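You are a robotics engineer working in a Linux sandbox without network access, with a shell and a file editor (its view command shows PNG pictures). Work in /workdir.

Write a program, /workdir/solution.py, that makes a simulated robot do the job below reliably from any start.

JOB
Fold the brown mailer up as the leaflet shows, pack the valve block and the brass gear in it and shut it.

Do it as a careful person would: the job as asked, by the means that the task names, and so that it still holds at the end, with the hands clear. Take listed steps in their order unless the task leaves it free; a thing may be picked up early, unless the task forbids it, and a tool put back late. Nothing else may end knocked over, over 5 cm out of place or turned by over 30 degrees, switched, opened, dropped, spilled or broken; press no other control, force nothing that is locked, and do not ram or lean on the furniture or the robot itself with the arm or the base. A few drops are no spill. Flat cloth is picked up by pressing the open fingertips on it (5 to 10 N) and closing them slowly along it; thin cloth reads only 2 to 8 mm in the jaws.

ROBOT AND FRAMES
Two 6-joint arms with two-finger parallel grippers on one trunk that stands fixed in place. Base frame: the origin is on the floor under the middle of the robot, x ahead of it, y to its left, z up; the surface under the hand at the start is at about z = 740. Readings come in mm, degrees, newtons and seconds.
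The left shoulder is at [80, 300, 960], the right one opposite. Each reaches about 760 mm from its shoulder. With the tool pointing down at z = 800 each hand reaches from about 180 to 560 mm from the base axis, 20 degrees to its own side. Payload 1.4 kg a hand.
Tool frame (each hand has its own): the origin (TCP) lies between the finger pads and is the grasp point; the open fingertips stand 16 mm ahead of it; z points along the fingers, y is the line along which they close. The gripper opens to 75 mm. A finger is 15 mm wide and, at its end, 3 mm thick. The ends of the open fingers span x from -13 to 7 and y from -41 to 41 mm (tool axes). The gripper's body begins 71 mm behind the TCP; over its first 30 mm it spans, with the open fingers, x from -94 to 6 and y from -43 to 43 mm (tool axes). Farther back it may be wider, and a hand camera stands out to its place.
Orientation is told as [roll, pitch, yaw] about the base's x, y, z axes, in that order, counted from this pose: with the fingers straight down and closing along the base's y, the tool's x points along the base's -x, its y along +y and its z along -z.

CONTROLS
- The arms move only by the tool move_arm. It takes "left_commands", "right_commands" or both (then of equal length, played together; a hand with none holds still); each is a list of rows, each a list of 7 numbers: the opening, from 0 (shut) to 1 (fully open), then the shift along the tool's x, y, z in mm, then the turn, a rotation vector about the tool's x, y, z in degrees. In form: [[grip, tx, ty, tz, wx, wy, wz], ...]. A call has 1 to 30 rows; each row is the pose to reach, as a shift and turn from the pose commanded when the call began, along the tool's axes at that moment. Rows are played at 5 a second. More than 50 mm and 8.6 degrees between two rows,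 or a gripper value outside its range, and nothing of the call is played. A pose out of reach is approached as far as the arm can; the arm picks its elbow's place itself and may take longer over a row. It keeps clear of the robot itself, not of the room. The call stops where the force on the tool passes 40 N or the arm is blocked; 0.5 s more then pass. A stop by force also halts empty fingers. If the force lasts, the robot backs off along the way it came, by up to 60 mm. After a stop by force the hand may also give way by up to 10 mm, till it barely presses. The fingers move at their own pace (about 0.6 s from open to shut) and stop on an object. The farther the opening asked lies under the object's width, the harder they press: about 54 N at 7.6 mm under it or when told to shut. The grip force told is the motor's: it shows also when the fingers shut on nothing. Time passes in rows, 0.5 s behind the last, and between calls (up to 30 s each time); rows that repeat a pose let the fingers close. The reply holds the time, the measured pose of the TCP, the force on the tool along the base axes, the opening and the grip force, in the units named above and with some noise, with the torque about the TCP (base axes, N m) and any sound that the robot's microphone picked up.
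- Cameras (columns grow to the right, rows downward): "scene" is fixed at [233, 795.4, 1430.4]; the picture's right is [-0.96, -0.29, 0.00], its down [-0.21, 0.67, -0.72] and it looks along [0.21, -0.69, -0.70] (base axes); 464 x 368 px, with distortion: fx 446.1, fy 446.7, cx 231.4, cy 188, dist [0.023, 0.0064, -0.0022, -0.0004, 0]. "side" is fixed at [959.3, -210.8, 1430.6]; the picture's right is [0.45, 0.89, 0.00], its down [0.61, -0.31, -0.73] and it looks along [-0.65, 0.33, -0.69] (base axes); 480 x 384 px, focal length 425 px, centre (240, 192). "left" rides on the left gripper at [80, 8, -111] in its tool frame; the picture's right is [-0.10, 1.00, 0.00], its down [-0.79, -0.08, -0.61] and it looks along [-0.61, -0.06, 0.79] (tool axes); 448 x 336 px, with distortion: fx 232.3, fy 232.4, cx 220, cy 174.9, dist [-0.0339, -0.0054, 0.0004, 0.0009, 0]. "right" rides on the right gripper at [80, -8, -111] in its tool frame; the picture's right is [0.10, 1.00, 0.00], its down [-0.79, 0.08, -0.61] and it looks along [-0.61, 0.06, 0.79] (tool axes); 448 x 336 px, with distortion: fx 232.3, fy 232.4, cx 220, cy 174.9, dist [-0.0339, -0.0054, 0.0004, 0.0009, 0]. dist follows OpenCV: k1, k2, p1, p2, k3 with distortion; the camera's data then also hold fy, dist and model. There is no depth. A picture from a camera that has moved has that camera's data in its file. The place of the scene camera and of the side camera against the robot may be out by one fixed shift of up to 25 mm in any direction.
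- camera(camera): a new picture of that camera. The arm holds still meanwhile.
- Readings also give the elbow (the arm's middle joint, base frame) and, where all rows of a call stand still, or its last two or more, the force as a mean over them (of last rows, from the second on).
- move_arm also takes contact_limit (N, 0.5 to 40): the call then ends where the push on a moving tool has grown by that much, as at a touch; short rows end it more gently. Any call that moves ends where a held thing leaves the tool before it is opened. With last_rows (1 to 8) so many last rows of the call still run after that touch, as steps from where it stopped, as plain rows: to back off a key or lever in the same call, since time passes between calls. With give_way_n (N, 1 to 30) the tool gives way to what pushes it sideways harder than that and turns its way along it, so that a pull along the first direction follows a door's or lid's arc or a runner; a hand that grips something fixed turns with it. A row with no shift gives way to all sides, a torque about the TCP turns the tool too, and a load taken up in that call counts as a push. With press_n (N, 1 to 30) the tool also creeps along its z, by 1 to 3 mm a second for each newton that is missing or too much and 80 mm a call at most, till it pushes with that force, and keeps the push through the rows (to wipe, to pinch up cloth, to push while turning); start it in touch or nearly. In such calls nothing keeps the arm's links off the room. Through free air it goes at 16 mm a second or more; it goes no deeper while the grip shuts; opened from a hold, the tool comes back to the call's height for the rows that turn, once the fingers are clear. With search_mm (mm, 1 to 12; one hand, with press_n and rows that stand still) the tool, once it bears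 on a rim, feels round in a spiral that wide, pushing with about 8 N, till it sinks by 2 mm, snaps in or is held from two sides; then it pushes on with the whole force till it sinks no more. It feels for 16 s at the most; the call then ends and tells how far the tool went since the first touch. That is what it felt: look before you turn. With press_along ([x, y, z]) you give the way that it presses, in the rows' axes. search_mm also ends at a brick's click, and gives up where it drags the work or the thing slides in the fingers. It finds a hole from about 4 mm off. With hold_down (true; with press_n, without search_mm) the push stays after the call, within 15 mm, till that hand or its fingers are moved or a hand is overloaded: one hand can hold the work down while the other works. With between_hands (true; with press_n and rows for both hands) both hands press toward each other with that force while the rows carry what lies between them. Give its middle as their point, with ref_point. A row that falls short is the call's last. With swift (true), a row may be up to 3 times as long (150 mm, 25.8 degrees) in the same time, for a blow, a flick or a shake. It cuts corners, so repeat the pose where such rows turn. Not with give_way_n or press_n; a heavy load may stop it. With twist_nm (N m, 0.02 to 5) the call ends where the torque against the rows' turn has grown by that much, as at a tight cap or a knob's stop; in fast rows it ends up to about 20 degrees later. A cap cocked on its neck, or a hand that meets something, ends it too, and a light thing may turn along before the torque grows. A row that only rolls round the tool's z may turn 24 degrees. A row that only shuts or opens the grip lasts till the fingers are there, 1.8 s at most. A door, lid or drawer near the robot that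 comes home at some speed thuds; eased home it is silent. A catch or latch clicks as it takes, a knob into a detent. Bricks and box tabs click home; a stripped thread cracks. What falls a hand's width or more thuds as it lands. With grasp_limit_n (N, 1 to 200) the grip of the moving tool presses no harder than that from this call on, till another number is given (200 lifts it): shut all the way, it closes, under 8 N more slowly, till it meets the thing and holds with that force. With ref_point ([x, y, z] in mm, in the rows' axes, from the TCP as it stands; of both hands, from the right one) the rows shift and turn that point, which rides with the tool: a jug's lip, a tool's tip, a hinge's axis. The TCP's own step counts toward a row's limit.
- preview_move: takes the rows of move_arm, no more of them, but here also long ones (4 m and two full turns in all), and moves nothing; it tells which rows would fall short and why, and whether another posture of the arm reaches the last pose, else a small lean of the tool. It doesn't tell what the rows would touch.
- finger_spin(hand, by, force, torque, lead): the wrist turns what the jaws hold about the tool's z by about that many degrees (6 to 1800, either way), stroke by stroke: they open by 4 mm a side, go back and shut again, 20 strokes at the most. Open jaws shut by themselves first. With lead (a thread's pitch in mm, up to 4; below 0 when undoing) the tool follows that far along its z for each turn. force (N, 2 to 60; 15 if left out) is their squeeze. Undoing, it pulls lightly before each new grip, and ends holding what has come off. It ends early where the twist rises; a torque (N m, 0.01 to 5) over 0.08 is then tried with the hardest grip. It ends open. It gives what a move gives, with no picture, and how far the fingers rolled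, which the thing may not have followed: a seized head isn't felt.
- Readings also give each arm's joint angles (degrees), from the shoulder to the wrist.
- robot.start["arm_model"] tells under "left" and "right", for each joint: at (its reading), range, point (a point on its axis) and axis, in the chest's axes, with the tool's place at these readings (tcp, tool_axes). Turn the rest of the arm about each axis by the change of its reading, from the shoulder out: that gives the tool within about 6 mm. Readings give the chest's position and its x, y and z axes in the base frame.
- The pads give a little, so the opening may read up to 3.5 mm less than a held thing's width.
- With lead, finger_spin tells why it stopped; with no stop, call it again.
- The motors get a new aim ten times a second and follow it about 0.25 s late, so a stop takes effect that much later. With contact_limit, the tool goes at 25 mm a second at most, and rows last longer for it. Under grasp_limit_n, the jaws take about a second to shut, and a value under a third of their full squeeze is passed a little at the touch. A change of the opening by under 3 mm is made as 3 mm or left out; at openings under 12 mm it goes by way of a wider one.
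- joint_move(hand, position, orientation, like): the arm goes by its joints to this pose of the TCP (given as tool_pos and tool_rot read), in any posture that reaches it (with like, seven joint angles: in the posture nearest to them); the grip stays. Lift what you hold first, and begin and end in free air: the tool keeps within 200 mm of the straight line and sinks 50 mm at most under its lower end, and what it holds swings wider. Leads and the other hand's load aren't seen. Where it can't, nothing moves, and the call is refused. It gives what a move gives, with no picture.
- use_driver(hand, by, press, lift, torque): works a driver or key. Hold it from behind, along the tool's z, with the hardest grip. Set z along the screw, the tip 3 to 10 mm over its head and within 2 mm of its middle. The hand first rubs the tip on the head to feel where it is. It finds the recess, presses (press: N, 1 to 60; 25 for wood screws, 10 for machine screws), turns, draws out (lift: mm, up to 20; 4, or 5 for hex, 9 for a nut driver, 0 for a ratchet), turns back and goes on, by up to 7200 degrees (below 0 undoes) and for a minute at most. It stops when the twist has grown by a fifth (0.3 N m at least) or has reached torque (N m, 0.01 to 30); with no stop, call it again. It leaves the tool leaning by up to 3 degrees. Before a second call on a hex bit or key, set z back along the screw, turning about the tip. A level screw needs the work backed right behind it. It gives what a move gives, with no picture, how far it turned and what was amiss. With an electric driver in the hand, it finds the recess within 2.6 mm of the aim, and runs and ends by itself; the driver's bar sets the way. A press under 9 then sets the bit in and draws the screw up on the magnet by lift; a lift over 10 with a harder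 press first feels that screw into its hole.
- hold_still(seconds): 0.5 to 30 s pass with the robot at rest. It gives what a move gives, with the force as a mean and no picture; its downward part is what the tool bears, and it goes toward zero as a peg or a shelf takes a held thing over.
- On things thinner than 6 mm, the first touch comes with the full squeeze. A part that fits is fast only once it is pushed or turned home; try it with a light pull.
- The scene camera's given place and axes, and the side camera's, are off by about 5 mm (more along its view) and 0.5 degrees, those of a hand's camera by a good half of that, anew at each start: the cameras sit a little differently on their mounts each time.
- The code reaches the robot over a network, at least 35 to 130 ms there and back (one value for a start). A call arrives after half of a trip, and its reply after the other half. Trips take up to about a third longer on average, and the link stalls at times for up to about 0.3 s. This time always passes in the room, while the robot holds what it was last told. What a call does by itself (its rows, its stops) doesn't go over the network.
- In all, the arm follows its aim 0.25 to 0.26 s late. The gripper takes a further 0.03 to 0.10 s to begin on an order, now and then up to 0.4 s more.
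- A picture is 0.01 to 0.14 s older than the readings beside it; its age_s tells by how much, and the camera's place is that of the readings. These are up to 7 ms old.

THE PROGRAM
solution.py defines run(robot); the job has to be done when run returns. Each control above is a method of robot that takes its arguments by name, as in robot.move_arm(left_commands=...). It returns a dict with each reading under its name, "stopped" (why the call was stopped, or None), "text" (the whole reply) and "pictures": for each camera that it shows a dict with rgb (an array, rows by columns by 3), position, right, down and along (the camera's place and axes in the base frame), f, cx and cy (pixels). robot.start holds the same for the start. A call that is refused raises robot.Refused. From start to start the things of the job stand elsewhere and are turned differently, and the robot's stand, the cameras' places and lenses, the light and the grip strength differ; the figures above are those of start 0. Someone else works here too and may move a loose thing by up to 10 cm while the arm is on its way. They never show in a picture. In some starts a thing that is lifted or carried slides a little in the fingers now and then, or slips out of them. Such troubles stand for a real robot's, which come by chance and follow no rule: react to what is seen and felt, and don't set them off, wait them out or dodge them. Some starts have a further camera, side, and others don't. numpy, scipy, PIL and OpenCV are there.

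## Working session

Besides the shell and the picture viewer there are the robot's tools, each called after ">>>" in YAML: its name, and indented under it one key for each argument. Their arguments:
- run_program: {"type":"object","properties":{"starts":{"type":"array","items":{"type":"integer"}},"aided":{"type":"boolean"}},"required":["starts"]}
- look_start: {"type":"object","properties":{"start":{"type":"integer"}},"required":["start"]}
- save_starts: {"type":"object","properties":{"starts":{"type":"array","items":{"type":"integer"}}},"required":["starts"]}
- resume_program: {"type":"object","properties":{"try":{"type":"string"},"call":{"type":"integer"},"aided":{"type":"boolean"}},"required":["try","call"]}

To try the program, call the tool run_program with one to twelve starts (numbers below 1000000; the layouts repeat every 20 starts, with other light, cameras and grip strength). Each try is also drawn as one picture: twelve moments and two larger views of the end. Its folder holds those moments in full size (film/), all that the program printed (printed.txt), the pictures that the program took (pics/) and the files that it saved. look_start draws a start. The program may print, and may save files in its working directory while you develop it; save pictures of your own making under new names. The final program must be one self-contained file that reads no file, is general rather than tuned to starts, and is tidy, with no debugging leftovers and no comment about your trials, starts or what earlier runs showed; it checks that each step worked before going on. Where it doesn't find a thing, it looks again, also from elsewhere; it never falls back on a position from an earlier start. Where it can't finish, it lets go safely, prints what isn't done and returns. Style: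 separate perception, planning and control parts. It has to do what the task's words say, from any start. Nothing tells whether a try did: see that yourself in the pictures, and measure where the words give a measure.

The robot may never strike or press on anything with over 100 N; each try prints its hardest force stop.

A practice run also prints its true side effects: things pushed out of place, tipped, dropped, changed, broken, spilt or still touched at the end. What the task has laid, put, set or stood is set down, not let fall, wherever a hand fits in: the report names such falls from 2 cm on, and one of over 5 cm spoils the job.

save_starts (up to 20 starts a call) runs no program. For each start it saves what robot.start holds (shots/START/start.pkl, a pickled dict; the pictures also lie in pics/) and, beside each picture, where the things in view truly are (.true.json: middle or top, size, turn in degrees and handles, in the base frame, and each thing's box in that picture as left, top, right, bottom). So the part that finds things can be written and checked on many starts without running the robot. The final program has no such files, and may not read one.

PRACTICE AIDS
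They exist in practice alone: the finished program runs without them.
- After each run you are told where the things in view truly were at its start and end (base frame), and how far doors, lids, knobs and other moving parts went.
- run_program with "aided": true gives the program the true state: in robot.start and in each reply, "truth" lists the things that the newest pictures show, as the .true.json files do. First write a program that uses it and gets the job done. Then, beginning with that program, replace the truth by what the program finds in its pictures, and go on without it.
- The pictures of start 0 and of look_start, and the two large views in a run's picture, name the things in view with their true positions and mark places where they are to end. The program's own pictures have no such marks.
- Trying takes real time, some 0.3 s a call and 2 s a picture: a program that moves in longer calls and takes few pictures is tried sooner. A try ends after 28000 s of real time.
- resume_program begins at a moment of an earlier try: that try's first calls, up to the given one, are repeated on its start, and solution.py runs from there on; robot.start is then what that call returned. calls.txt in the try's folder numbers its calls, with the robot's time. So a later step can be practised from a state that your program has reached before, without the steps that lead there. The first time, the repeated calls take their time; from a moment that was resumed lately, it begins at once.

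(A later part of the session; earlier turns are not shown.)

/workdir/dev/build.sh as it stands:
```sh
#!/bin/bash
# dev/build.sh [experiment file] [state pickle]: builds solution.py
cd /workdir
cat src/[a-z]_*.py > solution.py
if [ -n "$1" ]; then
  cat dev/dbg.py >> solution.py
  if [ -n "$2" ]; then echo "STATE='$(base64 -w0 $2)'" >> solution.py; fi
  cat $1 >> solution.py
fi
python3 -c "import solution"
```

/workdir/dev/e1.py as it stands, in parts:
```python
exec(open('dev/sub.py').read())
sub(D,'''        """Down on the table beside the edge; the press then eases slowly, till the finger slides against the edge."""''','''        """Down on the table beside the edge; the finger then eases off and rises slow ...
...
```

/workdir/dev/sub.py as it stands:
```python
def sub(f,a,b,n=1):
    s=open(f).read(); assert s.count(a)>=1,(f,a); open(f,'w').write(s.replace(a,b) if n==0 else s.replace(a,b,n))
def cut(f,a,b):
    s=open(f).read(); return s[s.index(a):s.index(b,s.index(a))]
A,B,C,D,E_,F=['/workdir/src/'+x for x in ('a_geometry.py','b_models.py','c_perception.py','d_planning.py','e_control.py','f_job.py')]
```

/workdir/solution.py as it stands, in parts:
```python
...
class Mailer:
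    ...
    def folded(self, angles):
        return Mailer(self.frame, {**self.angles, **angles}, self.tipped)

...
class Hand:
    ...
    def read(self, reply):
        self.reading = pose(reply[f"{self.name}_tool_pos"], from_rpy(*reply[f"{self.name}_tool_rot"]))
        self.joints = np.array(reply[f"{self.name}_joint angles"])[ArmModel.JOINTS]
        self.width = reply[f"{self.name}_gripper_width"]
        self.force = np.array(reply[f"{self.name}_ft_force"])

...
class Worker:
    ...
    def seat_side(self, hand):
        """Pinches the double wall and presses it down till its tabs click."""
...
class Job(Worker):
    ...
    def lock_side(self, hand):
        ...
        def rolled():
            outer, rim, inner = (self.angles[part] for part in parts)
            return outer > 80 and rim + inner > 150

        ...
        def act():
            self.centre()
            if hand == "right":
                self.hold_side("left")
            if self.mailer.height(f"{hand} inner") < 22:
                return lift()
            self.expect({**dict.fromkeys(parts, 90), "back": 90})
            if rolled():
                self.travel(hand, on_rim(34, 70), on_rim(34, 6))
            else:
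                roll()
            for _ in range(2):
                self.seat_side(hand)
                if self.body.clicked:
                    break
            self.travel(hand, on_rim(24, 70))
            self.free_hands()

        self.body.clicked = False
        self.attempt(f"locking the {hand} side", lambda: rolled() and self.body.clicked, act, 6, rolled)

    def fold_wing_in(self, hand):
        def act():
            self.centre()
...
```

```bash
cd /workdir && cat dev/xU.py && cat dev/dbg.py && cat dev/lg.sh && ls runs | tail -30
```

```text
TRUTH = False


# ---------------------------------------------------------------- development helpers
import pickle, base64, time, traceback, builtins, io, sys, types
np.set_printoptions(precision=1, suppress=True, linewidth=200)
ArmModel.DRAG = np.array([0.6, 1.6, 1.3, 0.22, 0.22, 0.08])
def push(self, point):
    """The force with which a point of the tool pushes; the joints with least friction count most."""
    tool, points, axes = self.model.chain(self.joints)
    borne = np.cross(axes, (tool[:3, 3] - points) / 1000) @ self.force + axes @ self.torque
    levers = np.cross(axes, (apply(tool, point) - points) / 1000)
    return -np.linalg.lstsq(levers / ArmModel.DRAG[:, None], borne / ArmModel.DRAG, rcond=None)[0]

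_read = Hand.read
def _read_more(self, reply):
    _read(self, reply); self.squeeze, self.torque = reply[f"{self.name}_gripper_force"], np.array(reply[f"{self.name}_ft_torque"])
Hand.read = _read_more
def wait(self, seconds=0.5):
    self._take_in(self.robot.hold_still(seconds=seconds))

Hand.push, Body.wait, Hand.adrift, Body.clicked, Mailer.tipped = push, wait, False, False, False
AB = {'front wall': 'front', 'back wall': 'back', 'lid': 'lid', 'tuck flap': 'tuck'}
for _h in HANDS:
    AB.update({f'{_h} front ear': f'{_h} front ear', f'{_h} back ear': f'{_h} back ear', f'{_h} outer wall': f'{_h} outer',
               f'{_h} wall top': f'{_h} rim', f'{_h} inner wall': f'{_h} inner', f'{_h} lid wing': f'{_h} wing'})
def short(n): return ''.join(x[0] for x in n.split()) if ' ' in n else n[0].upper()
TEXT, CASES, ITEMLOG = [], [], []
TRUTH, FIRST, LAST, STATES = False, 0, 99, {}
def log(*a): TEXT.append(' '.join(map(str, a)))
def print(*a): builtins.print(' '.join(map(str, a))[:700 if 'Trace' in str(a) or 'Error' in str(a) else 90]); log('PRINT', *a)
def site(k=1):
    st = [f'{f.name}:{f.lineno}' for f in traceback.extract_stack() if f.name not in ('move', 'travel', '<module>', 'call', 'diff', '_play', '_traced', 'follow', 'run', 'site', 'post', 'carry', '<listcomp>', '<genexpr>', '<lambda>')]
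    return '>'.join(st[-k:])
class Spy:
    seen = None; body = None
    def diff(s, name, r):
        f = s.fine(); now = dict(x=f[0, 3], y=f[1, 3], yaw=yaw_of(f), tilt=s.T['brown mailer']['tilt'], **{short(k): v for k, v in s.angles().items()})
        for k in ('valve block', 'brass gear', 'leaflet'):
            if k in s.T: now.update({short(k) + a: v for a, v in zip('xyz', s.T[k].get('centre', ()))})
        if s.seen is None: s.seen = now
        ch = {k: v for k, v in now.items() if abs(v - s.seen.get(k, 0)) > (1.5 if k in ('x', 'y', 'yaw') else 2.5)}
        F = [np.linalg.norm(r[f'{h}_ft_force']) for h in HANDS]
        if ch or max(F) > 15:
            log(f'  ~{s.n} {site()} F={F[0]:.0f},{F[1]:.0f} w={r["left_gripper_width"]:.0f},{r["right_gripper_width"]:.0f}', ' '.join(f'{k}={v:.0f}' for k, v in ch.items())); s.seen = {**s.seen, **ch}
    def __init__(s, robot, n=0):
        s.r = robot; s.start = robot.start; s.Refused = robot.Refused; s.n = n; s.T = {}; s.fresh = set(); s.last = dict(robot.start); s.take(robot.start)
    def take(s, r):
        s.last.update(r)
        for t in r.get('truth', []): s.T[t['name'].replace('brown mailer ', '')] = t
        if 'truth' in r: s.fresh = {AB.get(t['name'].replace('brown mailer ', '')) for t in r['truth']}
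    def __getattr__(s, name):
        def call(**kw):
            r = getattr(s.r, name)(**kw); s.n += 1; s.take(r)
            extra = {k: v for k, v in r.items() if not k.startswith(('left_', 'right_', 'chest', 'truth', 'pict', 'text', 'time', 'stopped', 'taken', 'stops so far', 'left joints', 'right joints'))}
            if extra or r.get('stopped'): log(f'  #{s.n} EXTRA {site(2)}', str(extra)[:200], r.get('stopped'))
            if 'brown mailer' in s.T and 'left_ft_force' in r: s.diff(name, r)
            return r
        return call
    def frame(s):
        m = s.T['brown mailer']; return on_table(*m['centre'][:2], m['yaw'] + 90, TABLE)
    def fine(s):
        A, B = [(0, 0)], [s.T['brown mailer']['centre'][:2]]
        for k, p in (('front wall', (-56.5, 0)), ('back wall', (56.5, 0)), ('left outer wall', (0, 98.2)), ('right outer wall', (0, -98.2))):
            if k in s.T and np.linalg.norm(apply(s.frame(), (*p, 0))[:2] - s.T[k]['pivot'][:2]) < 4: A.append(p); B.append(s.T[k]['pivot'][:2])
        if len(A) < 3: return s.frame()
        a, b = np.array(A) @ (1, 1j), np.array(B) @ (1, 1j); r = ((b - b.mean()) * (a - a.mean()).conj()).sum(); r /= abs(r); c = b.mean() - r * a.mean()
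        return on_table(c.real, c.imag, np.degrees(np.angle(r)), TABLE)
    def boxed(s): return s.angles().get('right inner', 0) > 80 and s.angles().get('right outer', 0) > 85
    def angles(s): return {v: s.T[k]['now'] for k, v in AB.items() if k in s.T}
    def state(s):
        m = s.T.get('brown mailer')
        if not m: return ''
        f = s.fine()
        return f"{f[0,3]:.1f} {f[1,3]:.1f} y{yaw_of(f):.1f} t{m['tilt']} " + ' '.join(f"{short(k)}={v:.0f}{'' if k in s.fresh else '?'}" for k, v in s.angles().items() if abs(v) >= 1.5 and not (s.boxed() and k not in ('lid', 'tuck') and 87 < v < 92.5))
def sh(job, h, tag=''):
    body, frame = job.body, job.mailer.frame; H = body[h]; tip = H.aim.point; I = inverse(frame); r = lambda v: ' '.join(f'{x:.1f}' for x in v)
    log(f"#{body.robot.n} {tag} {h[0]} tip={r(apply(I @ H.pose, tip))} err={r(apply(I @ H.pose, tip) - apply(I @ H.aim.pose, tip))} P={r(H.push(tip) @ frame[:3, :3])} |F|={np.linalg.norm(H.force):.0f} w={H.width:.0f}/{H.squeeze:.0f} | {body.robot.state()}")
def _module():
    m = types.ModuleType('sol'); m.__dict__.update(globals()); sys.modules['sol'] = m
    for v in list(globals().values()):
        if isinstance(v, (type, types.FunctionType)) and v.__module__ == __name__: v.__module__ = 'sol'
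def save(name, job):
    _module(); spy, views = job.body.robot, job.views; job.body.robot, job.views = None, []
    pickle.dump(dict(job=job, n=spy.n, T=spy.T, time=spy.last['time']), open(f'{name}.pkl', 'wb')); job.body.robot, job.views = spy, views
def restore(robot):
    class U(pickle.Unpickler):
        def find_class(s, m, n): return globals()[n] if m == 'sol' else super().find_class(m, n)
    d = U(io.BytesIO(base64.b64decode(STATE))).load(); spy = Spy(robot, d['n']); spy.T = {**d['T'], **spy.T}; job = d['job']; job.body.robot = spy
    for H in job.body.hands.values(): H.read(robot.start)
    if not hasattr(job, 'sights'): job.sights = {i.name: Sight(1, i, job.items[i.name]) for i in ITEMS if i.name in job.items}
    if isinstance(job.brought, set): job.brought = dict.fromkeys(job.brought, 'right')
    known = [v for v in globals().values() if isinstance(v, Hold)]
    job.holds = {h: (next((k for k in known if np.allclose(k.way.pose, by.way.pose)), by) if isinstance(by, Hold) else by, w) for h, (by, w) in job.holds.items()}
    return job
_png = lambda a: cv2.imencode('.png', a)[1]
_init = View.__init__
def _view_init(view, picture, *a):
    _init(view, picture, *a); view.picture = {k: v for k, v in picture.items() if k != 'rgb'}
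View.__init__ = _view_init
def packed(job, view):
    return dict(hand=view.hand, joints=view.joints, pose=view.pose, hidden=_png(view.hidden), picture={**view.picture, 'rgb': _png(view.rgb)}, colour=job.body[view.hand].card_colour)
def truth(job):
    spy = job.body.robot; spy.camera(camera='scene'); job.body.wait()
    return Mailer(spy.fine(), spy.angles())
_recognise = Job.recognise
_fit, FITS = Tracker.fit, []
def _kept_fit(tracker, *a): FITS.append(a); return _fit(tracker, *a)
Tracker.fit = _kept_fit
def _logged(job, widely):
    t = time.process_time(); seen, agreement = _recognise(job, widely); t = time.process_time() - t
    guesses, loose, spread = FITS[0]; FITS.clear()
    true, spy = truth(job), job.body.robot
    off = ' '.join(f'{short(k)}:{seen.angles[k]:.0f}/{true.angles[k]:.0f}' for k in CREASES if abs(seen.angles[k] - true.angles[k]) > 4)
    log(f'#{spy.n} t={spy.last["time"]:.0f} SEE{len(CASES)}', spy.state(), '| err', motion_vector(inverse(true.frame) @ seen.frame)[[0, 1, 5]], off, f"a={agreement:.2f} {t:.0f}s", "TIPPED" * seen.tipped)
    CASES.append(dict(n=spy.n, step=job.step, views=[packed(job, v) for v in job.views], guesses=[(g.frame, g.angles) for g in guesses], loose=loose, spread=spread,
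                      frame=true.frame, angles=true.angles, tilt=spy.T['brown mailer']['tilt'], items={k: spy.T.get(k) for k in ('valve block', 'brass gear')}, table=vars(job.body.table)))
    return (true, 1.0) if TRUTH else (seen, agreement)
Job.recognise = _logged
_sight = Job.best_sight
def _logged_sight(job, item, views):
    sight = _sight(job, item, views); frame, fit = sight.frame, sight.fit; spy = job.body.robot; t = spy.T.get(item.name)
    log(f'#{spy.n} SIGHT {site(2).split('>')[0]} {item.name} views={len(views)} fit={fit:.2f}', sight.item and sight.item.height, None if frame is None else np.r_[frame[:2, 3], yaw_of(frame)], t and (t['centre'], t['yaw']))
    if len(views) == 1: ITEMLOG.append(dict(n=spy.n, item=item.name, view=packed(job, views[0]), true=t, table=vars(job.body.table)))
    return sight
Job.best_sight = _logged_sight
_peek = Job.look_into_box
def _logged_peek(job, hand):
    view = _peek(job, hand); spy = job.body.robot; job.body.wait(); log(f'#{spy.n} PEEK', hand, *[f'{i.name} {share_in_box(view, i, job.mailer.frame):.2f} {apply(inverse(spy.fine()), spy.T[i.name]["centre"])}' for i in ITEMS])
    ITEMLOG.append(dict(n=spy.n, item='box', view=packed(job, view), true={k: spy.T.get(k) for k in ('valve block', 'brass gear')}, frame=spy.fine(), angles=spy.angles(), table=vars(job.body.table)))
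    return view
Job.look_into_box = _logged_peek
TRACE, JOB = [], []
_play0 = Body._play
def _traced(body, rows, **o):
    aims = rows[-1]
    try: _play0(body, rows, **o)
    finally:
        frame = JOB[0].mailer.frame if JOB and JOB[0].mailer else np.eye(4); I = inverse(frame); r = lambda v: ','.join(f'{x:.0f}' for x in v); q = lambda v: ','.join(f'{x:.1f}' for x in v)
        TRACE.append(f'{body.robot.n} {site()} ' + ' | '.join(f"{h[0]} at={r(apply(I @ w.pose, w.point))} err={q(apply(I @ body[h].pose, w.point) - apply(I @ w.pose, w.point))} ff={r(w.force @ frame[:3, :3])} P={r(body[h].push(w.point) @ frame[:3, :3])} F={np.linalg.norm(body[h].force):.0f} w={body[h].width:.0f}" for h, w in aims.items()))
        if TEXT and TEXT[-1].startswith(f'  ~{body.robot.n} '): TRACE[-1] += ' >> ' + ' '.join(TEXT[-1].split()[4:])
Body._play = _traced
def go(job, first, last):
    JOB[:] = [job]
    spy = job.body.robot
    for k, (name, step) in list(enumerate(job.steps()))[first:last + 1]:
        job.step = k
        if k: save(f's{k}', job)
        log(f'=== {k} {name} call {spy.n} t={spy.last["time"]:.0f}'); step(); job.free_hands()
        if k == 0:
            true = truth(job); log('survey err', motion_vector(inverse(true.frame) @ job.mailer.frame)[[0, 1, 5]], job.body.table.near, job.body.table.far, job.body.table.sides)
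    save(f's{k + 1}', job); log(f'=== {k + 1} END call {spy.n} t={spy.last["time"]:.0f}')
def main(robot):
    job = restore(robot) if FIRST else Job(Body(Spy(robot)))
    try:
        if FIRST: job.step = FIRST; job.views = job.look_from([h for h in HANDS if h not in job.holds], LOOKOUTS) if FIRST in (1, 10, 11) else []
        go(job, FIRST, LAST); job.free_hands()
    except (Unfinished, Trouble) as t:
        print('STOPPED', job.step, t); job.back_off()
    truth(job); print(job.body.robot.state())
def run(robot):
    try: main(robot)
    except Exception: print(traceback.format_exc()[-700:])
    finally:
        pickle.dump(CASES, open('cases.pkl', 'wb')); pickle.dump(ITEMLOG, open('items.pkl', 'wb')); open('trace.txt', 'w').write('\n'.join(TRACE) + '\n'); open('log.txt', 'w').write('\n'.join(TEXT) + '\n')
#!/bin/bash
# dev/lg.sh RUN_startN [from-step] [to-step]: concise log
sed -n "/=== ${2:-0} /,/=== ${3:-99} /p" /workdir/runs/$1/log.txt | grep -v "^  ~\|SIGHT\|{'stops so far[^}]*} None" | sed "s/ [lr][fb]e[=:][-0-9?/]*//g; s/(the readings.*//; s/ out of reach, approached as far as the arm can//; s/'stops so far[^}]*//; s/ a=/ /; s/the force on the tool passed its limit//" | cut -c1-${W:-150}
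101_start25
101_start26
101_start27
101_start28
101_start31
101_start33
101_start34
101_start36
101_start39
102_start36
103_start40
103_start42
103_start43
103_start44
103_start45
103_start49
103_start50
103_start52
103_start55
103_start57
105_start42
105_start49
105_start52
106_start52
107_start42
108_start42
109_start42
110_start52
111_start52
112_start52
```

```bash
cd /workdir && sed -n '/^class Tracker/,/^def share_in_box/p' src/c_perception.py | head -220 && sed -n '/^class Mailer/,$p' src/b_models.py | head -70
```

```text
class Tracker:
    """Fits the mailer's place and crease angles to pictures."""

    def __init__(self, views):
        self.views = views

    def cover(self, poses):
        """Pixels of card less pixels of anything else, within the silhouette."""
        corners = np.vstack([apply(m, outline) for m, outline in zip(poses, OUTLINES.values())])
        ends, total = np.cumsum([len(outline) for outline in OUTLINES.values()]), 0.0
        for view in self.views:
            shape = np.zeros_like(view.hidden)
            for polygon in np.split(np.clip(view.project(corners)[0] * 8, -3e4, 3e4).astype(np.int32), ends[:-1]):
                cv2.fillPoly(shape, [polygon], 1, shift=3)
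            total += view.cardness[shape > view.hidden].sum()
        return float(total)

    def evidence(self, poses):
        """For each panel, the pixels of border that should show, and how many of these do."""
        due, shown = np.zeros((2, len(poses)))
        for view in self.views:
            edges = Edges(view, poses)
            if len(edges.index):
                due += np.bincount(EDGE_PANEL[edges.index], edges.length, len(poses))
                shown += np.bincount(EDGE_PANEL[edges.index], edges.length * edges.steps(1.5)[1], len(poses))
        return due, shown

    def score(self, mailer):
        poses = mailer.stacked()
        due, shown = self.evidence(poses)
        return 0.12 * self.cover(poses) + shown.sum() - 0.45 * due.sum()

    def relocated(self, mailer):
        """The mailer at that place of a wide grid where the silhouette fits best."""
        trials = (mailer.moved((u, v, 0)) for u, v in product(range(-120, 121, 40), repeat=2))
        return max(trials, key=lambda trial: self.cover(trial.stacked()))

    def shifted(self, mailer, steps):
        """Climbs to the place nearby where the silhouette fits best."""
        best = self.cover(mailer.stacked())
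        for step in steps:
            for _ in range(10):
                trials = [mailer.moved(step * sign * axis * (1, 1, 0.4)) for axis in np.eye(3) for sign in (1, -1)]
                covers = [self.cover(trial.stacked()) for trial in trials]
                if max(covers) <= best:
                    break
                best, mailer = max(covers), trials[int(np.argmax(covers))]
        return mailer

    def scanned(self, mailer, crease):
        """The mailer with that angle of one crease which fits best."""
        angles = np.r_[mailer.angles[crease], np.arange(-64 if "ear" in crease else -8, 136, 4)]
        return max((mailer.folded({crease: angle}) for angle in angles),
                   key=lambda trial: self.score(trial) - 0.1 * abs(trial.angles[crease] - mailer.angles[crease]))

    def refined(self, mailer, spread):
        """Least squares on the panels' borders; spread tells how far each crease may give."""
        stiffness, moved = 1 / np.r_[20, 20, 10, [spread[name] for name in CREASES]] ** 2, 0
        for reach in (6, 4, 3, 2.5, 2.5):
            poses = mailer.stacked()
            points = edge_points(poses)
            nudged = np.array([edge_points(mailer.moved(0.1 * change).stacked()) for change in np.eye(len(stiffness))])
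            information, pull = np.diag(stiffness), -stiffness * moved
            for view in self.views:
                edges = Edges(view, poses)
                if len(edges.index):
                    offsets, clarity = edges.steps(reach)
                    jac = ((view.project(nudged[:, edges.index])[0] - view.project(points[edges.index])[0]) * edges.normals).sum(2) / 0.1
                    weights = clarity ** 2 * np.where(edges.free, 1, 0.5) * edges.length / (1 + (3 * offsets / reach) ** 2) / 10
                    information, pull = information + (jac * weights) @ jac.T, pull + (jac * weights) @ offsets
            change = np.linalg.solve(information, pull)
            mailer, moved = mailer.moved(change), moved + change
        return mailer

    def fit(self, guesses, loose, spread):
        """The best fit from several guesses; the loose creases may stand at any angle."""
        fits = []
        for mailer in guesses:
            mailer = self.shifted(mailer, (12, 4))
            for _ in range(2):
                for crease in loose:
                    mailer = self.scanned(mailer, crease)
                mailer = self.refined(mailer, {**spread, **dict.fromkeys(loose, 20)})
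            fits.append(mailer)
        return max(fits, key=self.score)

    def agreement(self, mailer):
        """The share of the mailer's borders that shows where it should."""
        due, shown = self.evidence(mailer.stacked())
        return shown.sum() / (due.sum() + 100)
class Mailer:
    """Where the mailer lies and how far each crease is folded; tipped, it rests on its back wall."""

    def __init__(self, frame, angles=None, tipped=False):
        self.frame, self.tipped = frame, tipped
        self.angles = dict.fromkeys(CREASES, 0.0)
        self.angles.update(angles or {})

    def folded(self, angles):
        return Mailer(self.frame, {**self.angles, **angles}, self.tipped)

    def moved(self, change):
        """change: u, v and yaw, then, if given, the angle of each crease"""
        angles = {name: self.angles[name] + more for name, more in zip(CREASES, change[3:])}
        return Mailer(self.frame @ on_table(*change[:3], 0), {**self.angles, **angles}, self.tipped)

    def crease_motion(self, name):
        _, point, axis, _ = PANELS[name]
        return pose_about(np.array([*point, CARD / 2]), turn(axis, self.angles[name]))

    def panel_poses(self):
        """name -> motion that takes the flat blank's points of that panel to the base frame"""
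        poses = {"floor": self.frame @ inverse(self.crease_motion("back")) if self.tipped else self.frame}
        for name in CREASES:
            poses[name] = poses[PANELS[name][0]] @ self.crease_motion(name)
        return poses

    def stacked(self):
        return np.array(list(self.panel_poses().values()))

    def outlines(self):
        """name -> corners of that panel in the base frame"""
        return {name: apply(m, OUTLINES[name]) for name, m in self.panel_poses().items()}

    def height(self, panel):
        """How far a panel reaches up from the table."""
        return self.outlines()[panel][:, 2].max() - TABLE


def _cuboid(x, y, z):
    return np.array([(a, b, c) for a in x for b in y for c in z], float)


class Item(NamedTuple):
    """A thing to pack, as it rests. Its frame lies under its middle, with x along its length."""
    name: str
    corners: np.ndarray
    width: float
    round: bool
    hue: tuple  # weights for a pixel's tint; the sum passes 1 where the pixel shows the item
    spot: tuple  # its place in the mailer

    @property
    def radius(self):
        return np.linalg.norm(self.corners[:, :2], axis=1).max()

    @property
    def height(self):
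        return self.corners[:, 2].max()

    @property
    def standing(self):
        return self.height > ITEM_HEIGHT

    def stances(self):
        """Lying, and on edge or on end, as a slip may leave it."""
        turns = [turn(X, 90)] + ([] if self.round else [turn(Y, 90) @ turn(X, 90)])
        shapes = [(self.corners - ITEM_HEIGHT / 2 * Z) @ rot.T for rot in turns]
        return [self] + [self._replace(corners=shape - shape[:, 2].min() * Z, width=ITEM_HEIGHT, round=False) for shape in shapes]
```

```bash
cd /workdir && python3 - <<'E'
exec(open('dev/sub.py').read())
sub(F,'''                self.seat_side(hand)
                if self.body.clicked:
                    break
''','''                self.seat_side(hand)
                if self.body.clicked:
                    self.mailer = self.mailer.folded(self.expected)
                    break
''')
sub(F,'''lambda: rolled() and self.body.clicked, act, 6, rolled)
''','''lambda: rolled() and self.body.clicked, act, 6, rolled)
        fixed = parts + [f"{hand} {wall} ear" for wall in ("back", "front")]
        self.mailer, self.bent = self.mailer.folded(dict.fromkeys(fixed, 90)), self.bent - set(fixed)
''')
E
dev/build.sh && python3 dev/unused.py; cp -r src dev/src_113; cp solution.py dev/solution_113.py
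```

```text
def run 2186
long lines 0 140
```

>>> run_program:
  starts: [61,66,67,68,71,73,74,76,78,79]

```text
start 61: the program ran to its end; ended at 1059 s after 503 calls; force stops 0; side effects: none; picture: runs/113_start61/film.png
truly, at the start (base frame, mm): brown mailer middle [341.0, -38.0, 741.0], turned -72.0 degrees; valve block middle [483.0, 294.0, 748.0], turned -80.0 degrees; brown mailer inside top [344.0, -37.0, 743.0], turned -72.0 degrees; brass gear middle [524.0, -240.0, 748.0], turned 171.0 degrees; brown mailer right inner wall middle [402.0, -227.0, 741.0], turned to 0.0 degrees (shut 90.0, open 0.0); brown mailer right front ear middle [295.0, -179.0, 741.0], turned to -0.0 degrees (shut 90.0, open 0.0); brown mailer right wall top middle [391.0, -195.0, 741.0], turned to 0.0 degrees (shut 90.0, open 0.0); brown mailer right outer wall middle [381.0, -162.0, 741.0], turned to -0.0 degrees (shut 90.0, open 0.0); brown mailer left inner wall middle [279.0, 151.0, 741.0], turned to 0.0 degrees (shut 90.0, open 0.0)
truly, at the end (base frame, mm): brown mailer middle [370.0, 1.0, 741.0], turned -86.0 degrees; valve block middle [370.0, 37.0, 751.0], turned 4.0 degrees; brown mailer inside top [374.0, 1.0, 743.0], turned -86.0 degrees; brown mailer left wall top middle [363.0, 96.0, 805.0], turned to 89.3 degrees (shut 90.0, open 0.0); brown mailer right wall top middle [377.0, -94.0, 804.0], turned to 91.0 degrees (shut 90.0, open 0.0); brown mailer left outer wall middle [363.0, 99.0, 773.0], turned to 89.6 degrees (shut 90.0, open 0.0); brown mailer left front ear middle [331.0, 93.0, 772.0], turned to 89.5 degrees (shut 90.0, open 0.0); brown mailer right outer wall middle [377.0, -98.0, 773.0], turned to 89.6 degrees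 (shut 90.0, open 0.0); brown mailer left inner wall middle [363.0, 92.0, 774.0], turned to 90.1 degrees (shut 90.0, open 0.0); brown mailer left lid wing middle [365.0, 88.0, 779.0], turned to 89.1 degrees (shut 90.0, open 0.0); brown mailer right lid wing middle [377.0, -86.0, 779.0], turned to 89.1 degrees (shut 90.0, open 0.0); brown mailer right inner wall middle [377.0, -90.0, 773.0], turned to 88.3 degrees (shut 90.0, open 0.0); brown mailer left back ear middle [394.0, 98.0, 771.0], turned to 89.5 degrees (shut 90.0, open 0.0); brown mailer lid middle [370.0, 1.0, 802.0], turned to 91.2 degrees (shut 90.0, open 0.0); brown mailer front wall middle [313.0, -3.0, 773.0], turned to 89.2 degrees (shut 90.0, open 0.0); brown mailer tuck flap middle [316.0, -3.0, 772.0], turned to 88.4 degrees (shut 90.0, open 0.0)
truly, parts that move: brown mailer right inner wall turns from 90 (shut) to 0 (open) degrees: 0 at the start, 0 to 107.1 on the way, 88.3 at the end; brown mailer right front ear turns from 90 (shut) to 0 (open) degrees: -0 at the start, -68.6 to 172 on the way, 89.5 at the end; brown mailer right wall top turns from 90 (shut) to 0 (open) degrees: 0 at the start, 0 to 98.5 on the way, 91 at the end; brown mailer right outer wall turns from 90 (shut) to 0 (open) degrees: -0 at the start, -0 to 90.4 on the way, 89.6 at the end; brown mailer left inner wall turns from 90 (shut) to 0 (open) degrees: 0 at the start, 0 to 106.8 on the way, 90.1 at the end; brown mailer left wall top turns from 90 (shut) to 0 (open) degrees: 0 at the start, 0 to 90.7 on the way, 89.3 at the end; brown mailer left back ear turns from 90 (shut) to 0 (open) degrees: 0 at the start, 0 to 158 on the way, 89.5 at the end; brown mailer left outer wall turns from 90 (shut) to 0 (open) degrees: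 -0 at the start, -5.1 to 90.4 on the way, 89.6 at the end
setting the brass gear aside: the brass gear has been moved

start 66: the program ran to its end; ended at 1114 s after 508 calls; force stops 0; side effects: none; picture: runs/113_start66/film.png
truly, at the start (base frame, mm): brown mailer middle [320.0, -43.0, 741.0], turned -105.0 degrees; valve block middle [473.0, 177.0, 748.0], turned -116.0 degrees; brown mailer inside top [324.0, -44.0, 743.0], turned -105.0 degrees; brass gear middle [479.0, -339.0, 748.0], turned -164.0 degrees; brown mailer left inner wall middle [373.0, 149.0, 741.0], turned to 0.0 degrees (shut 90.0, open 0.0); brown mailer right inner wall middle [267.0, -235.0, 741.0], turned to 0.0 degrees (shut 90.0, open 0.0); brown mailer left wall top middle [364.0, 116.0, 741.0], turned to 0.0 degrees (shut 90.0, open 0.0); brown mailer left front ear middle [268.0, 96.0, 741.0], turned to -0.0 degrees (shut 90.0, open 0.0); brown mailer left outer wall middle [355.0, 83.0, 741.0], turned to -0.0 degrees (shut 90.0, open 0.0); brown mailer right wall top middle [276.0, -202.0, 741.0], turned to 0.0 degrees (shut 90.0, open 0.0); brown mailer right back ear middle [372.0, -181.0, 741.0], turned to 0.0 degrees (shut 90.0, open 0.0); brown mailer right outer wall middle [286.0, -168.0, 741.0], turned to -0.0 degrees (shut 90.0, open 0.0); brown mailer right lid wing middle [459.0, -195.0, 741.0], turned to 0.0 degrees (shut 90.0, open 0.0)
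truly, at the end (base frame, mm): brown mailer middle [374.0, 0.0, 741.0], turned -86.0 degrees; valve block middle [370.0, 34.0, 751.0], turned -175.0 degrees; brown mailer inside top [378.0, 0.0, 743.0], turned -86.0 degrees; brass gear middle [376.0, -31.0, 751.0], turned 171.0 degrees; brown mailer left wall top middle [367.0, 95.0, 805.0], turned to 89.7 degrees (shut 90.0, open 0.0); brown mailer right wall top middle [382.0, -95.0, 804.0], turned to 90.9 degrees (shut 90.0, open 0.0); brown mailer left outer wall middle [367.0, 98.0, 773.0], turned to 89.6 degrees (shut 90.0, open 0.0); brown mailer left front ear middle [335.0, 92.0, 772.0], turned to 89.5 degrees (shut 90.0, open 0.0); brown mailer right outer wall middle [382.0, -99.0, 773.0], turned to 89.6 degrees (shut 90.0, open 0.0); brown mailer left inner wall middle [367.0, 91.0, 774.0], turned to 89.7 degrees (shut 90.0, open 0.0); brown mailer left lid wing middle [369.0, 86.0, 779.0], turned to 91.0 degrees (shut 90.0, open 0.0); brown mailer right inner wall middle [381.0, -91.0, 773.0], turned to 88.4 degrees (shut 90.0, open 0.0); brown mailer right lid wing middle [382.0, -86.0, 779.0], turned to 92.5 degrees (shut 90.0, open 0.0); brown mailer left back ear middle [398.0, 97.0, 771.0], turned to 89.5 degrees (shut 90.0, open 0.0); brown mailer right back ear middle [412.0, -93.0, 771.0], turned to 89.5 degrees (shut 90.0, open 0.0); brown mailer lid middle [375.0, 0.0, 802.0], turned to 91.2 degrees (shut 90.0, open 0.0)
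truly, parts that move: brown mailer left inner wall turns from 90 (shut) to 0 (open) degrees: 0 at the start, 0 to 106.9 on the way, 89.7 at the end; brown mailer right inner wall turns from 90 (shut) to 0 (open) degrees: 0 at the start, 0 to 107.1 on the way, 88.4 at the end; brown mailer left wall top turns from 90 (shut) to 0 (open) degrees: 0 at the start, 0 to 91.5 on the way, 89.7 at the end; brown mailer left front ear turns from 90 (shut) to 0 (open) degrees: -0 at the start, -71.5 to 172 on the way, 89.5 at the end; brown mailer left outer wall turns from 90 (shut) to 0 (open) degrees: -0 at the start, -4.2 to 90.4 on the way, 89.6 at the end; brown mailer right wall top turns from 90 (shut) to 0 (open) degrees: 0 at the start, 0 to 96.4 on the way, 90.9 at the end; brown mailer right back ear turns from 90 (shut) to 0 (open) degrees: 0 at the start, -1 to 168.4 on the way, 89.5 at the end; brown mailer right outer wall turns from 90 (shut) to 0 (open) degrees: -0 at the start, -0 to 90.4 on the way, 89.6 at the end

start 67: the program ran to its end; ended at 1187 s after 563 calls; force stops 0; side effects: none; picture: runs/113_start67/film.png
truly, at the start (base frame, mm): brown mailer middle [358.0, -96.0, 741.0], turned -86.0 degrees; valve block middle [484.0, 236.0, 748.0], turned 70.0 degrees; brown mailer inside top [362.0, -96.0, 743.0], turned -86.0 degrees; brass gear middle [585.0, -321.0, 748.0], turned -124.0 degrees; brown mailer right inner wall middle [372.0, -294.0, 741.0], turned to 0.0 degrees (shut 90.0, open 0.0); brown mailer right wall top middle [370.0, -260.0, 741.0], turned to 0.0 degrees (shut 90.0, open 0.0); brown mailer right front ear middle [280.0, -221.0, 741.0], turned to -0.0 degrees (shut 90.0, open 0.0); brown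 mailer right outer wall middle [367.0, -225.0, 741.0], turned to -0.0 degrees (shut 90.0, open 0.0); brown mailer left inner wall middle [345.0, 103.0, 741.0], turned to 0.0 degrees (shut 90.0, open 0.0); brown mailer right back ear middle [453.0, -209.0, 741.0], turned to 0.0 degrees (shut 90.0, open 0.0)
truly, at the end (base frame, mm): brown mailer middle [377.0, -2.0, 741.0], turned -87.0 degrees; valve block middle [374.0, 33.0, 751.0], turned 2.0 degrees; brown mailer inside top [381.0, -2.0, 743.0], turned -87.0 degrees; brass gear middle [379.0, -36.0, 751.0], turned -151.0 degrees; brown mailer right wall top middle [382.0, -97.0, 804.0], turned to 91.3 degrees (shut 90.0, open 0.0); brown mailer left wall top middle [373.0, 93.0, 805.0], turned to 89.5 degrees (shut 90.0, open 0.0); brown mailer right outer wall middle [382.0, -101.0, 773.0], turned to 89.6 degrees (shut 90.0, open 0.0); brown mailer left front ear middle [341.0, 91.0, 772.0], turned to 89.5 degrees (shut 90.0, open 0.0); brown mailer left outer wall middle [373.0, 96.0, 773.0], turned to 89.6 degrees (shut 90.0, open 0.0); brown mailer right inner wall middle [381.0, -93.0, 773.0], turned to 88.1 degrees (shut 90.0, open 0.0); brown mailer left inner wall middle [373.0, 89.0, 774.0], turned to 89.9 degrees (shut 90.0, open 0.0); brown mailer left lid wing middle [374.0, 84.0, 779.0], turned to 91.0 degrees (shut 90.0, open 0.0); brown mailer left back ear middle [404.0, 94.0, 771.0], turned to 89.5 degrees (shut 90.0, open 0.0); brown mailer lid middle [377.0, -2.0, 802.0], turned to 91.2 degrees (shut 90.0, open 0.0); brown mailer front wall middle [320.0, -5.0, 773.0], turned to 89.2 degrees (shut 90.0, open 0.0); brown mailer tuck flap middle [323.0, -5.0, 772.0], turned to 88.4 degrees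 (shut 90.0, open 0.0)
truly, parts that move: brown mailer right inner wall turns from 90 (shut) to 0 (open) degrees: 0 at the start, 0 to 107.2 on the way, 88.1 at the end; brown mailer right wall top turns from 90 (shut) to 0 (open) degrees: 0 at the start, 0 to 96.5 on the way, 91.3 at the end; brown mailer right front ear turns from 90 (shut) to 0 (open) degrees: -0 at the start, -72.1 to 172 on the way, 89.5 at the end; brown mailer right outer wall turns from 90 (shut) to 0 (open) degrees: -0 at the start, -0.1 to 90.3 on the way, 89.6 at the end; brown mailer left inner wall turns from 90 (shut) to 0 (open) degrees: 0 at the start, 0 to 107.2 on the way, 89.9 at the end; brown mailer right back ear turns from 90 (shut) to 0 (open) degrees: 0 at the start, -0.9 to 172 on the way, 89.5 at the end; brown mailer front wall turns from 90 (shut) to 0 (open) degrees: 0 at the start, 0 to 159.5 on the way, 89.2 at the end; brown mailer left wall top turns from 90 (shut) to 0 (open) degrees: 0 at the start, 0 to 92.5 on the way, 89.5 at the end
setting the valve block aside: stopped in row 5 (left hand): the held thing left the tool; the commanded pose is now the measured one
setting the valve block aside: the valve block has been moved

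start 68: the program ran to its end; ended at 1215 s after 570 calls; force stops 0; side effects: none; picture: runs/113_start68/film.png
truly, at the start (base frame, mm): brown mailer middle [285.0, 58.0, 741.0], turned -87.0 degrees; valve block middle [407.0, 328.0, 748.0], turned -51.0 degrees; brown mailer inside top [289.0, 58.0, 743.0], turned -87.0 degrees; brass gear middle [493.0, -237.0, 748.0], turned -172.0 degrees; brown mailer right outer wall middle [293.0, -72.0, 741.0], turned to -0.0 degrees (shut 90.0, open 0.0); brown mailer right wall top middle [295.0, -107.0, 741.0], turned to 0.0 degrees (shut 90.0, open 0.0); brown mailer right inner wall middle [297.0, -141.0, 741.0], turned to 0.0 degrees (shut 90.0, open 0.0); brown mailer right front ear middle [206.0, -67.0, 741.0], turned to -0.0 degrees (shut 90.0, open 0.0); brown mailer right back ear middle [379.0, -57.0, 741.0], turned to 0.0 degrees (shut 90.0, open 0.0); brown mailer left wall top middle [276.0, 222.0, 741.0], turned to 0.0 degrees (shut 90.0, open 0.0); brown mailer left inner wall middle [274.0, 257.0, 741.0], turned to 0.0 degrees (shut 90.0, open 0.0); brown mailer left outer wall middle [278.0, 188.0, 741.0], turned to -0.0 degrees (shut 90.0, open 0.0); brown mailer left back ear middle [365.0, 183.0, 741.0], turned to 0.0 degrees (shut 90.0, open 0.0); brown mailer front wall middle [198.0, 53.0, 741.0], turned to 0.0 degrees (shut 90.0, open 0.0); brown mailer back wall middle [373.0, 63.0, 741.0], turned to -0.0 degrees (shut 90.0, open 0.0); brown mailer left front ear middle [192.0, 173.0, 741.0], turned to -0.0 degrees (shut 90.0, open 0.0)
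truly, at the end (base frame, mm): brown mailer middle [363.0, -4.0, 741.0], turned -86.0 degrees; valve block middle [362.0, 31.0, 751.0], turned 4.0 degrees; brass gear middle [364.0, -39.0, 751.0], turned 164.0 degrees; brown mailer right wall top middle [370.0, -99.0, 804.0], turned to 90.7 degrees (shut 90.0, open 0.0); brown mailer left wall top middle [357.0, 91.0, 805.0], turned to 90.1 degrees (shut 90.0, open 0.0); brown mailer right front ear middle [339.0, -101.0, 772.0], turned to 89.5 degrees (shut 90.0, open 0.0); brown mailer right outer wall middle [371.0, -103.0, 773.0], turned to 89.6 degrees (shut 90.0, open 0.0); brown mailer left outer wall middle [356.0, 94.0, 773.0], turned to 89.6 degrees (shut 90.0, open 0.0); brown mailer right lid wing middle [371.0, -91.0, 779.0], turned to 89.0 degrees (shut 90.0, open 0.0); brown mailer left front ear middle [325.0, 88.0, 772.0], turned to 89.5 degrees (shut 90.0, open 0.0); brown mailer right inner wall middle [370.0, -95.0, 773.0], turned to 88.6 degrees (shut 90.0, open 0.0); brown mailer left lid wing middle [358.0, 83.0, 779.0], turned to 89.1 degrees (shut 90.0, open 0.0); brown mailer left inner wall middle [357.0, 87.0, 774.0], turned to 89.2 degrees (shut 90.0, open 0.0); brown mailer left back ear middle [387.0, 93.0, 771.0], turned to 89.5 degrees (shut 90.0, open 0.0); brown mailer lid middle [364.0, -4.0, 802.0], turned to 91.1 degrees (shut 90.0, open 0.0); brown mailer front wall middle [307.0, -8.0, 773.0], turned to 89.2 degrees (shut 90.0, open 0.0)
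truly, parts that move: brown mailer right outer wall turns from 90 (shut) to 0 (open) degrees: -0 at the start, -0 to 90.4 on the way, 89.6 at the end; brown mailer right wall top turns from 90 (shut) to 0 (open) degrees: 0 at the start, 0 to 96.6 on the way, 90.7 at the end; brown mailer right inner wall turns from 90 (shut) to 0 (open) degrees: 0 at the start, 0 to 107.6 on the way, 88.6 at the end; brown mailer right front ear turns from 90 (shut) to 0 (open) degrees: -0 at the start, -70.3 to 172 on the way, 89.5 at the end; brown mailer right back ear turns from 90 (shut) to 0 (open) degrees: 0 at the start, -0.9 to 168.3 on the way, 89.5 at the end; brown mailer left wall top turns from 90 (shut) to 0 (open) degrees: 0 at the start, 0 to 96.9 on the way, 90.1 at the end; brown mailer left inner wall turns from 90 (shut) to 0 (open) degrees: 0 at the start, 0 to 107.4 on the way, 89.2 at the end; brown mailer left outer wall turns from 90 (shut) to 0 (open) degrees: -0 at the start, -0 to 90.4 on the way, 89.6 at the end
raising the front wall: left hand out of reach, approached as far as the arm can: row 8 (row 8: the arm would meet the other arm; short by 3.0 mm and 1.0 degrees)
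raising the front wall: left hand out of reach, approached as far as the arm can: row 9 (row 9: the arm would meet the other arm; short by 7.0 mm and 1.0 degrees)

start 71: the program ran to its end; ended at 1100 s after 512 calls; force stops 0; side effects: none; picture: runs/113_start71/film.png
truly, at the start (base frame, mm): brown mailer middle [317.0, 17.0, 741.0], turned -108.0 degrees; valve block middle [514.0, 364.0, 748.0], turned 73.0 degrees; brown mailer inside top [321.0, 16.0, 743.0], turned -108.0 degrees; brass gear middle [395.0, -353.0, 748.0], turned 103.0 degrees; brown mailer right outer wall middle [278.0, -107.0, 741.0], turned to -0.0 degrees (shut 90.0, open 0.0); brown mailer right back ear middle [363.0, -123.0, 741.0], turned to 0.0 degrees (shut 90.0, open 0.0); brown mailer right wall top middle [267.0, -140.0, 741.0], turned to 0.0 degrees (shut 90.0, open 0.0); brown mailer right inner wall middle [257.0, -172.0, 741.0], turned to 0.0 degrees (shut 90.0, open 0.0); brown mailer right front ear middle [198.0, -71.0, 741.0], turned to -0.0 degrees (shut 90.0, open 0.0); brown mailer back wall middle [401.0, -10.0, 741.0], turned to -0.0 degrees (shut 90.0, open 0.0); brown mailer right lid wing middle [450.0, -141.0, 741.0], turned to 0.0 degrees (shut 90.0, open 0.0); brown mailer front wall middle [234.0, 44.0, 741.0], turned to 0.0 degrees (shut 90.0, open 0.0); brown mailer lid middle [483.0, -36.0, 741.0], turned to -0.0 degrees (shut 90.0, open 0.0); brown mailer left back ear middle [436.0, 105.0, 741.0], turned to 0.0 degrees (shut 90.0, open 0.0); brown mailer tuck flap middle [562.0, -61.0, 741.0], turned to -0.0 degrees (shut 90.0, open 0.0); brown mailer left outer wall middle [357.0, 141.0, 741.0], turned to -0.0 degrees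 (shut 90.0, open 0.0)
truly, at the end (base frame, mm): brown mailer middle [375.0, -3.0, 741.0], turned -86.0 degrees; brass gear middle [372.0, -38.0, 751.0], turned 77.0 degrees; brown mailer left wall top middle [369.0, 92.0, 805.0], turned to 90.2 degrees (shut 90.0, open 0.0); brown mailer right wall top middle [381.0, -98.0, 804.0], turned to 91.1 degrees (shut 90.0, open 0.0); brown mailer right front ear middle [349.0, -100.0, 772.0], turned to 89.5 degrees (shut 90.0, open 0.0); brown mailer left front ear middle [337.0, 90.0, 772.0], turned to 89.5 degrees (shut 90.0, open 0.0); brown mailer left outer wall middle [369.0, 96.0, 773.0], turned to 89.6 degrees (shut 90.0, open 0.0); brown mailer right outer wall middle [381.0, -101.0, 773.0], turned to 89.6 degrees (shut 90.0, open 0.0); brown mailer left inner wall middle [369.0, 88.0, 773.0], turned to 89.1 degrees (shut 90.0, open 0.0); brown mailer left lid wing middle [370.0, 84.0, 779.0], turned to 89.1 degrees (shut 90.0, open 0.0); brown mailer right inner wall middle [381.0, -94.0, 773.0], turned to 88.3 degrees (shut 90.0, open 0.0); brown mailer right lid wing middle [381.0, -90.0, 779.0], turned to 90.1 degrees (shut 90.0, open 0.0); brown mailer right back ear middle [412.0, -96.0, 771.0], turned to 89.5 degrees (shut 90.0, open 0.0); brown mailer lid middle [375.0, -3.0, 802.0], turned to 91.1 degrees (shut 90.0, open 0.0); brown mailer front wall middle [318.0, -7.0, 773.0], turned to 89.2 degrees (shut 90.0, open 0.0); brown mailer tuck flap middle [321.0, -6.0, 772.0], turned to 88.5 degrees (shut 90.0, open 0.0)
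truly, parts that move: brown mailer right outer wall turns from 90 (shut) to 0 (open) degrees: -0 at the start, -0 to 90.4 on the way, 89.6 at the end; brown mailer right back ear turns from 90 (shut) to 0 (open) degrees: 0 at the start, -1.1 to 169.1 on the way, 89.5 at the end; brown mailer right wall top turns from 90 (shut) to 0 (open) degrees: 0 at the start, 0 to 97.8 on the way, 91.1 at the end; brown mailer right inner wall turns from 90 (shut) to 0 (open) degrees: 0 at the start, 0 to 107.9 on the way, 88.3 at the end; brown mailer right front ear turns from 90 (shut) to 0 (open) degrees: -0 at the start, -70 to 172 on the way, 89.5 at the end; brown mailer back wall turns from 90 (shut) to 0 (open) degrees: -0 at the start, -0 to 91.2 on the way, 91.2 at the end; brown mailer right lid wing turns from 90 (shut) to 0 (open) degrees: 0 at the start, 0 to 171 on the way, 90.1 at the end; brown mailer front wall turns from 90 (shut) to 0 (open) degrees: 0 at the start, 0 to 158.9 on the way, 89.2 at the end

start 73: the program ran to its end; ended at 1153 s after 520 calls; force stops 0; side effects: none; picture: runs/113_start73/film.png
truly, at the start (base frame, mm): brown mailer middle [271.0, 70.0, 741.0], turned -63.0 degrees; valve block middle [439.0, 318.0, 748.0], turned 10.0 degrees; brown mailer inside top [274.0, 72.0, 743.0], turned -63.0 degrees; brass gear middle [524.0, -304.0, 748.0], turned -5.0 degrees; brown mailer left lid wing middle [377.0, 247.0, 741.0], turned to 0.0 degrees (shut 90.0, open 0.0); brown mailer left back ear middle [294.0, 216.0, 741.0], turned to 0.0 degrees (shut 90.0, open 0.0); brown mailer right wall top middle [345.0, -77.0, 741.0], turned to 0.0 degrees (shut 90.0, open 0.0); brown mailer lid middle [426.0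, 148.0, 741.0], turned to -0.0 degrees (shut 90.0, open 0.0); brown mailer right inner wall middle [360.0, -108.0, 741.0], turned to 0.0 degrees (shut 90.0, open 0.0); brown mailer right outer wall middle [329.0, -46.0, 741.0], turned to -0.0 degrees (shut 90.0, open 0.0); brown mailer back wall middle [349.0, 110.0, 741.0], turned to -0.0 degrees (shut 90.0, open 0.0); brown mailer right front ear middle [247.0, -76.0, 741.0], turned to -0.0 degrees (shut 90.0, open 0.0); brown mailer tuck flap middle [500.0, 186.0, 741.0], turned to -0.0 degrees (shut 90.0, open 0.0); brown mailer left outer wall middle [212.0, 186.0, 741.0], turned to -0.0 degrees (shut 90.0, open 0.0); brown mailer right back ear middle [402.0, 2.0, 741.0], turned to 0.0 degrees (shut 90.0, open 0.0); brown mailer left wall top middle [197.0, 217.0, 741.0], turned to 0.0 degrees (shut 90.0, open 0.0)
truly, at the end (base frame, mm): brown mailer middle [366.0, 2.0, 741.0], turned -87.0 degrees; valve block middle [365.0, 38.0, 751.0], turned 3.0 degrees; brown mailer inside top [370.0, 2.0, 743.0], turned -87.0 degrees; brass gear middle [365.0, -32.0, 751.0], turned -31.0 degrees; brown mailer left wall top middle [360.0, 97.0, 805.0], turned to 89.9 degrees (shut 90.0, open 0.0); brown mailer right wall top middle [371.0, -93.0, 804.0], turned to 91.1 degrees (shut 90.0, open 0.0); brown mailer left outer wall middle [360.0, 101.0, 773.0], turned to 89.6 degrees (shut 90.0, open 0.0); brown mailer right front ear middle [339.0, -95.0, 772.0], turned to 89.5 degrees (shut 90.0, open 0.0); brown mailer right outer wall middle [371.0, -96.0, 773.0], turned to 89.6 degrees (shut 90.0, open 0.0); brown mailer left inner wall middle [361.0, 93.0, 774.0], turned to 89.4 degrees (shut 90.0, open 0.0);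 brown mailer left lid wing middle [362.0, 89.0, 779.0], turned to 89.8 degrees (shut 90.0, open 0.0); brown mailer right inner wall middle [371.0, -89.0, 773.0], turned to 88.3 degrees (shut 90.0, open 0.0); brown mailer right lid wing middle [372.0, -85.0, 779.0], turned to 89.5 degrees (shut 90.0, open 0.0); brown mailer left back ear middle [391.0, 99.0, 771.0], turned to 89.5 degrees (shut 90.0, open 0.0); brown mailer right back ear middle [402.0, -91.0, 771.0], turned to 89.5 degrees (shut 90.0, open 0.0); brown mailer lid middle [366.0, 2.0, 802.0], turned to 91.1 degrees (shut 90.0, open 0.0)
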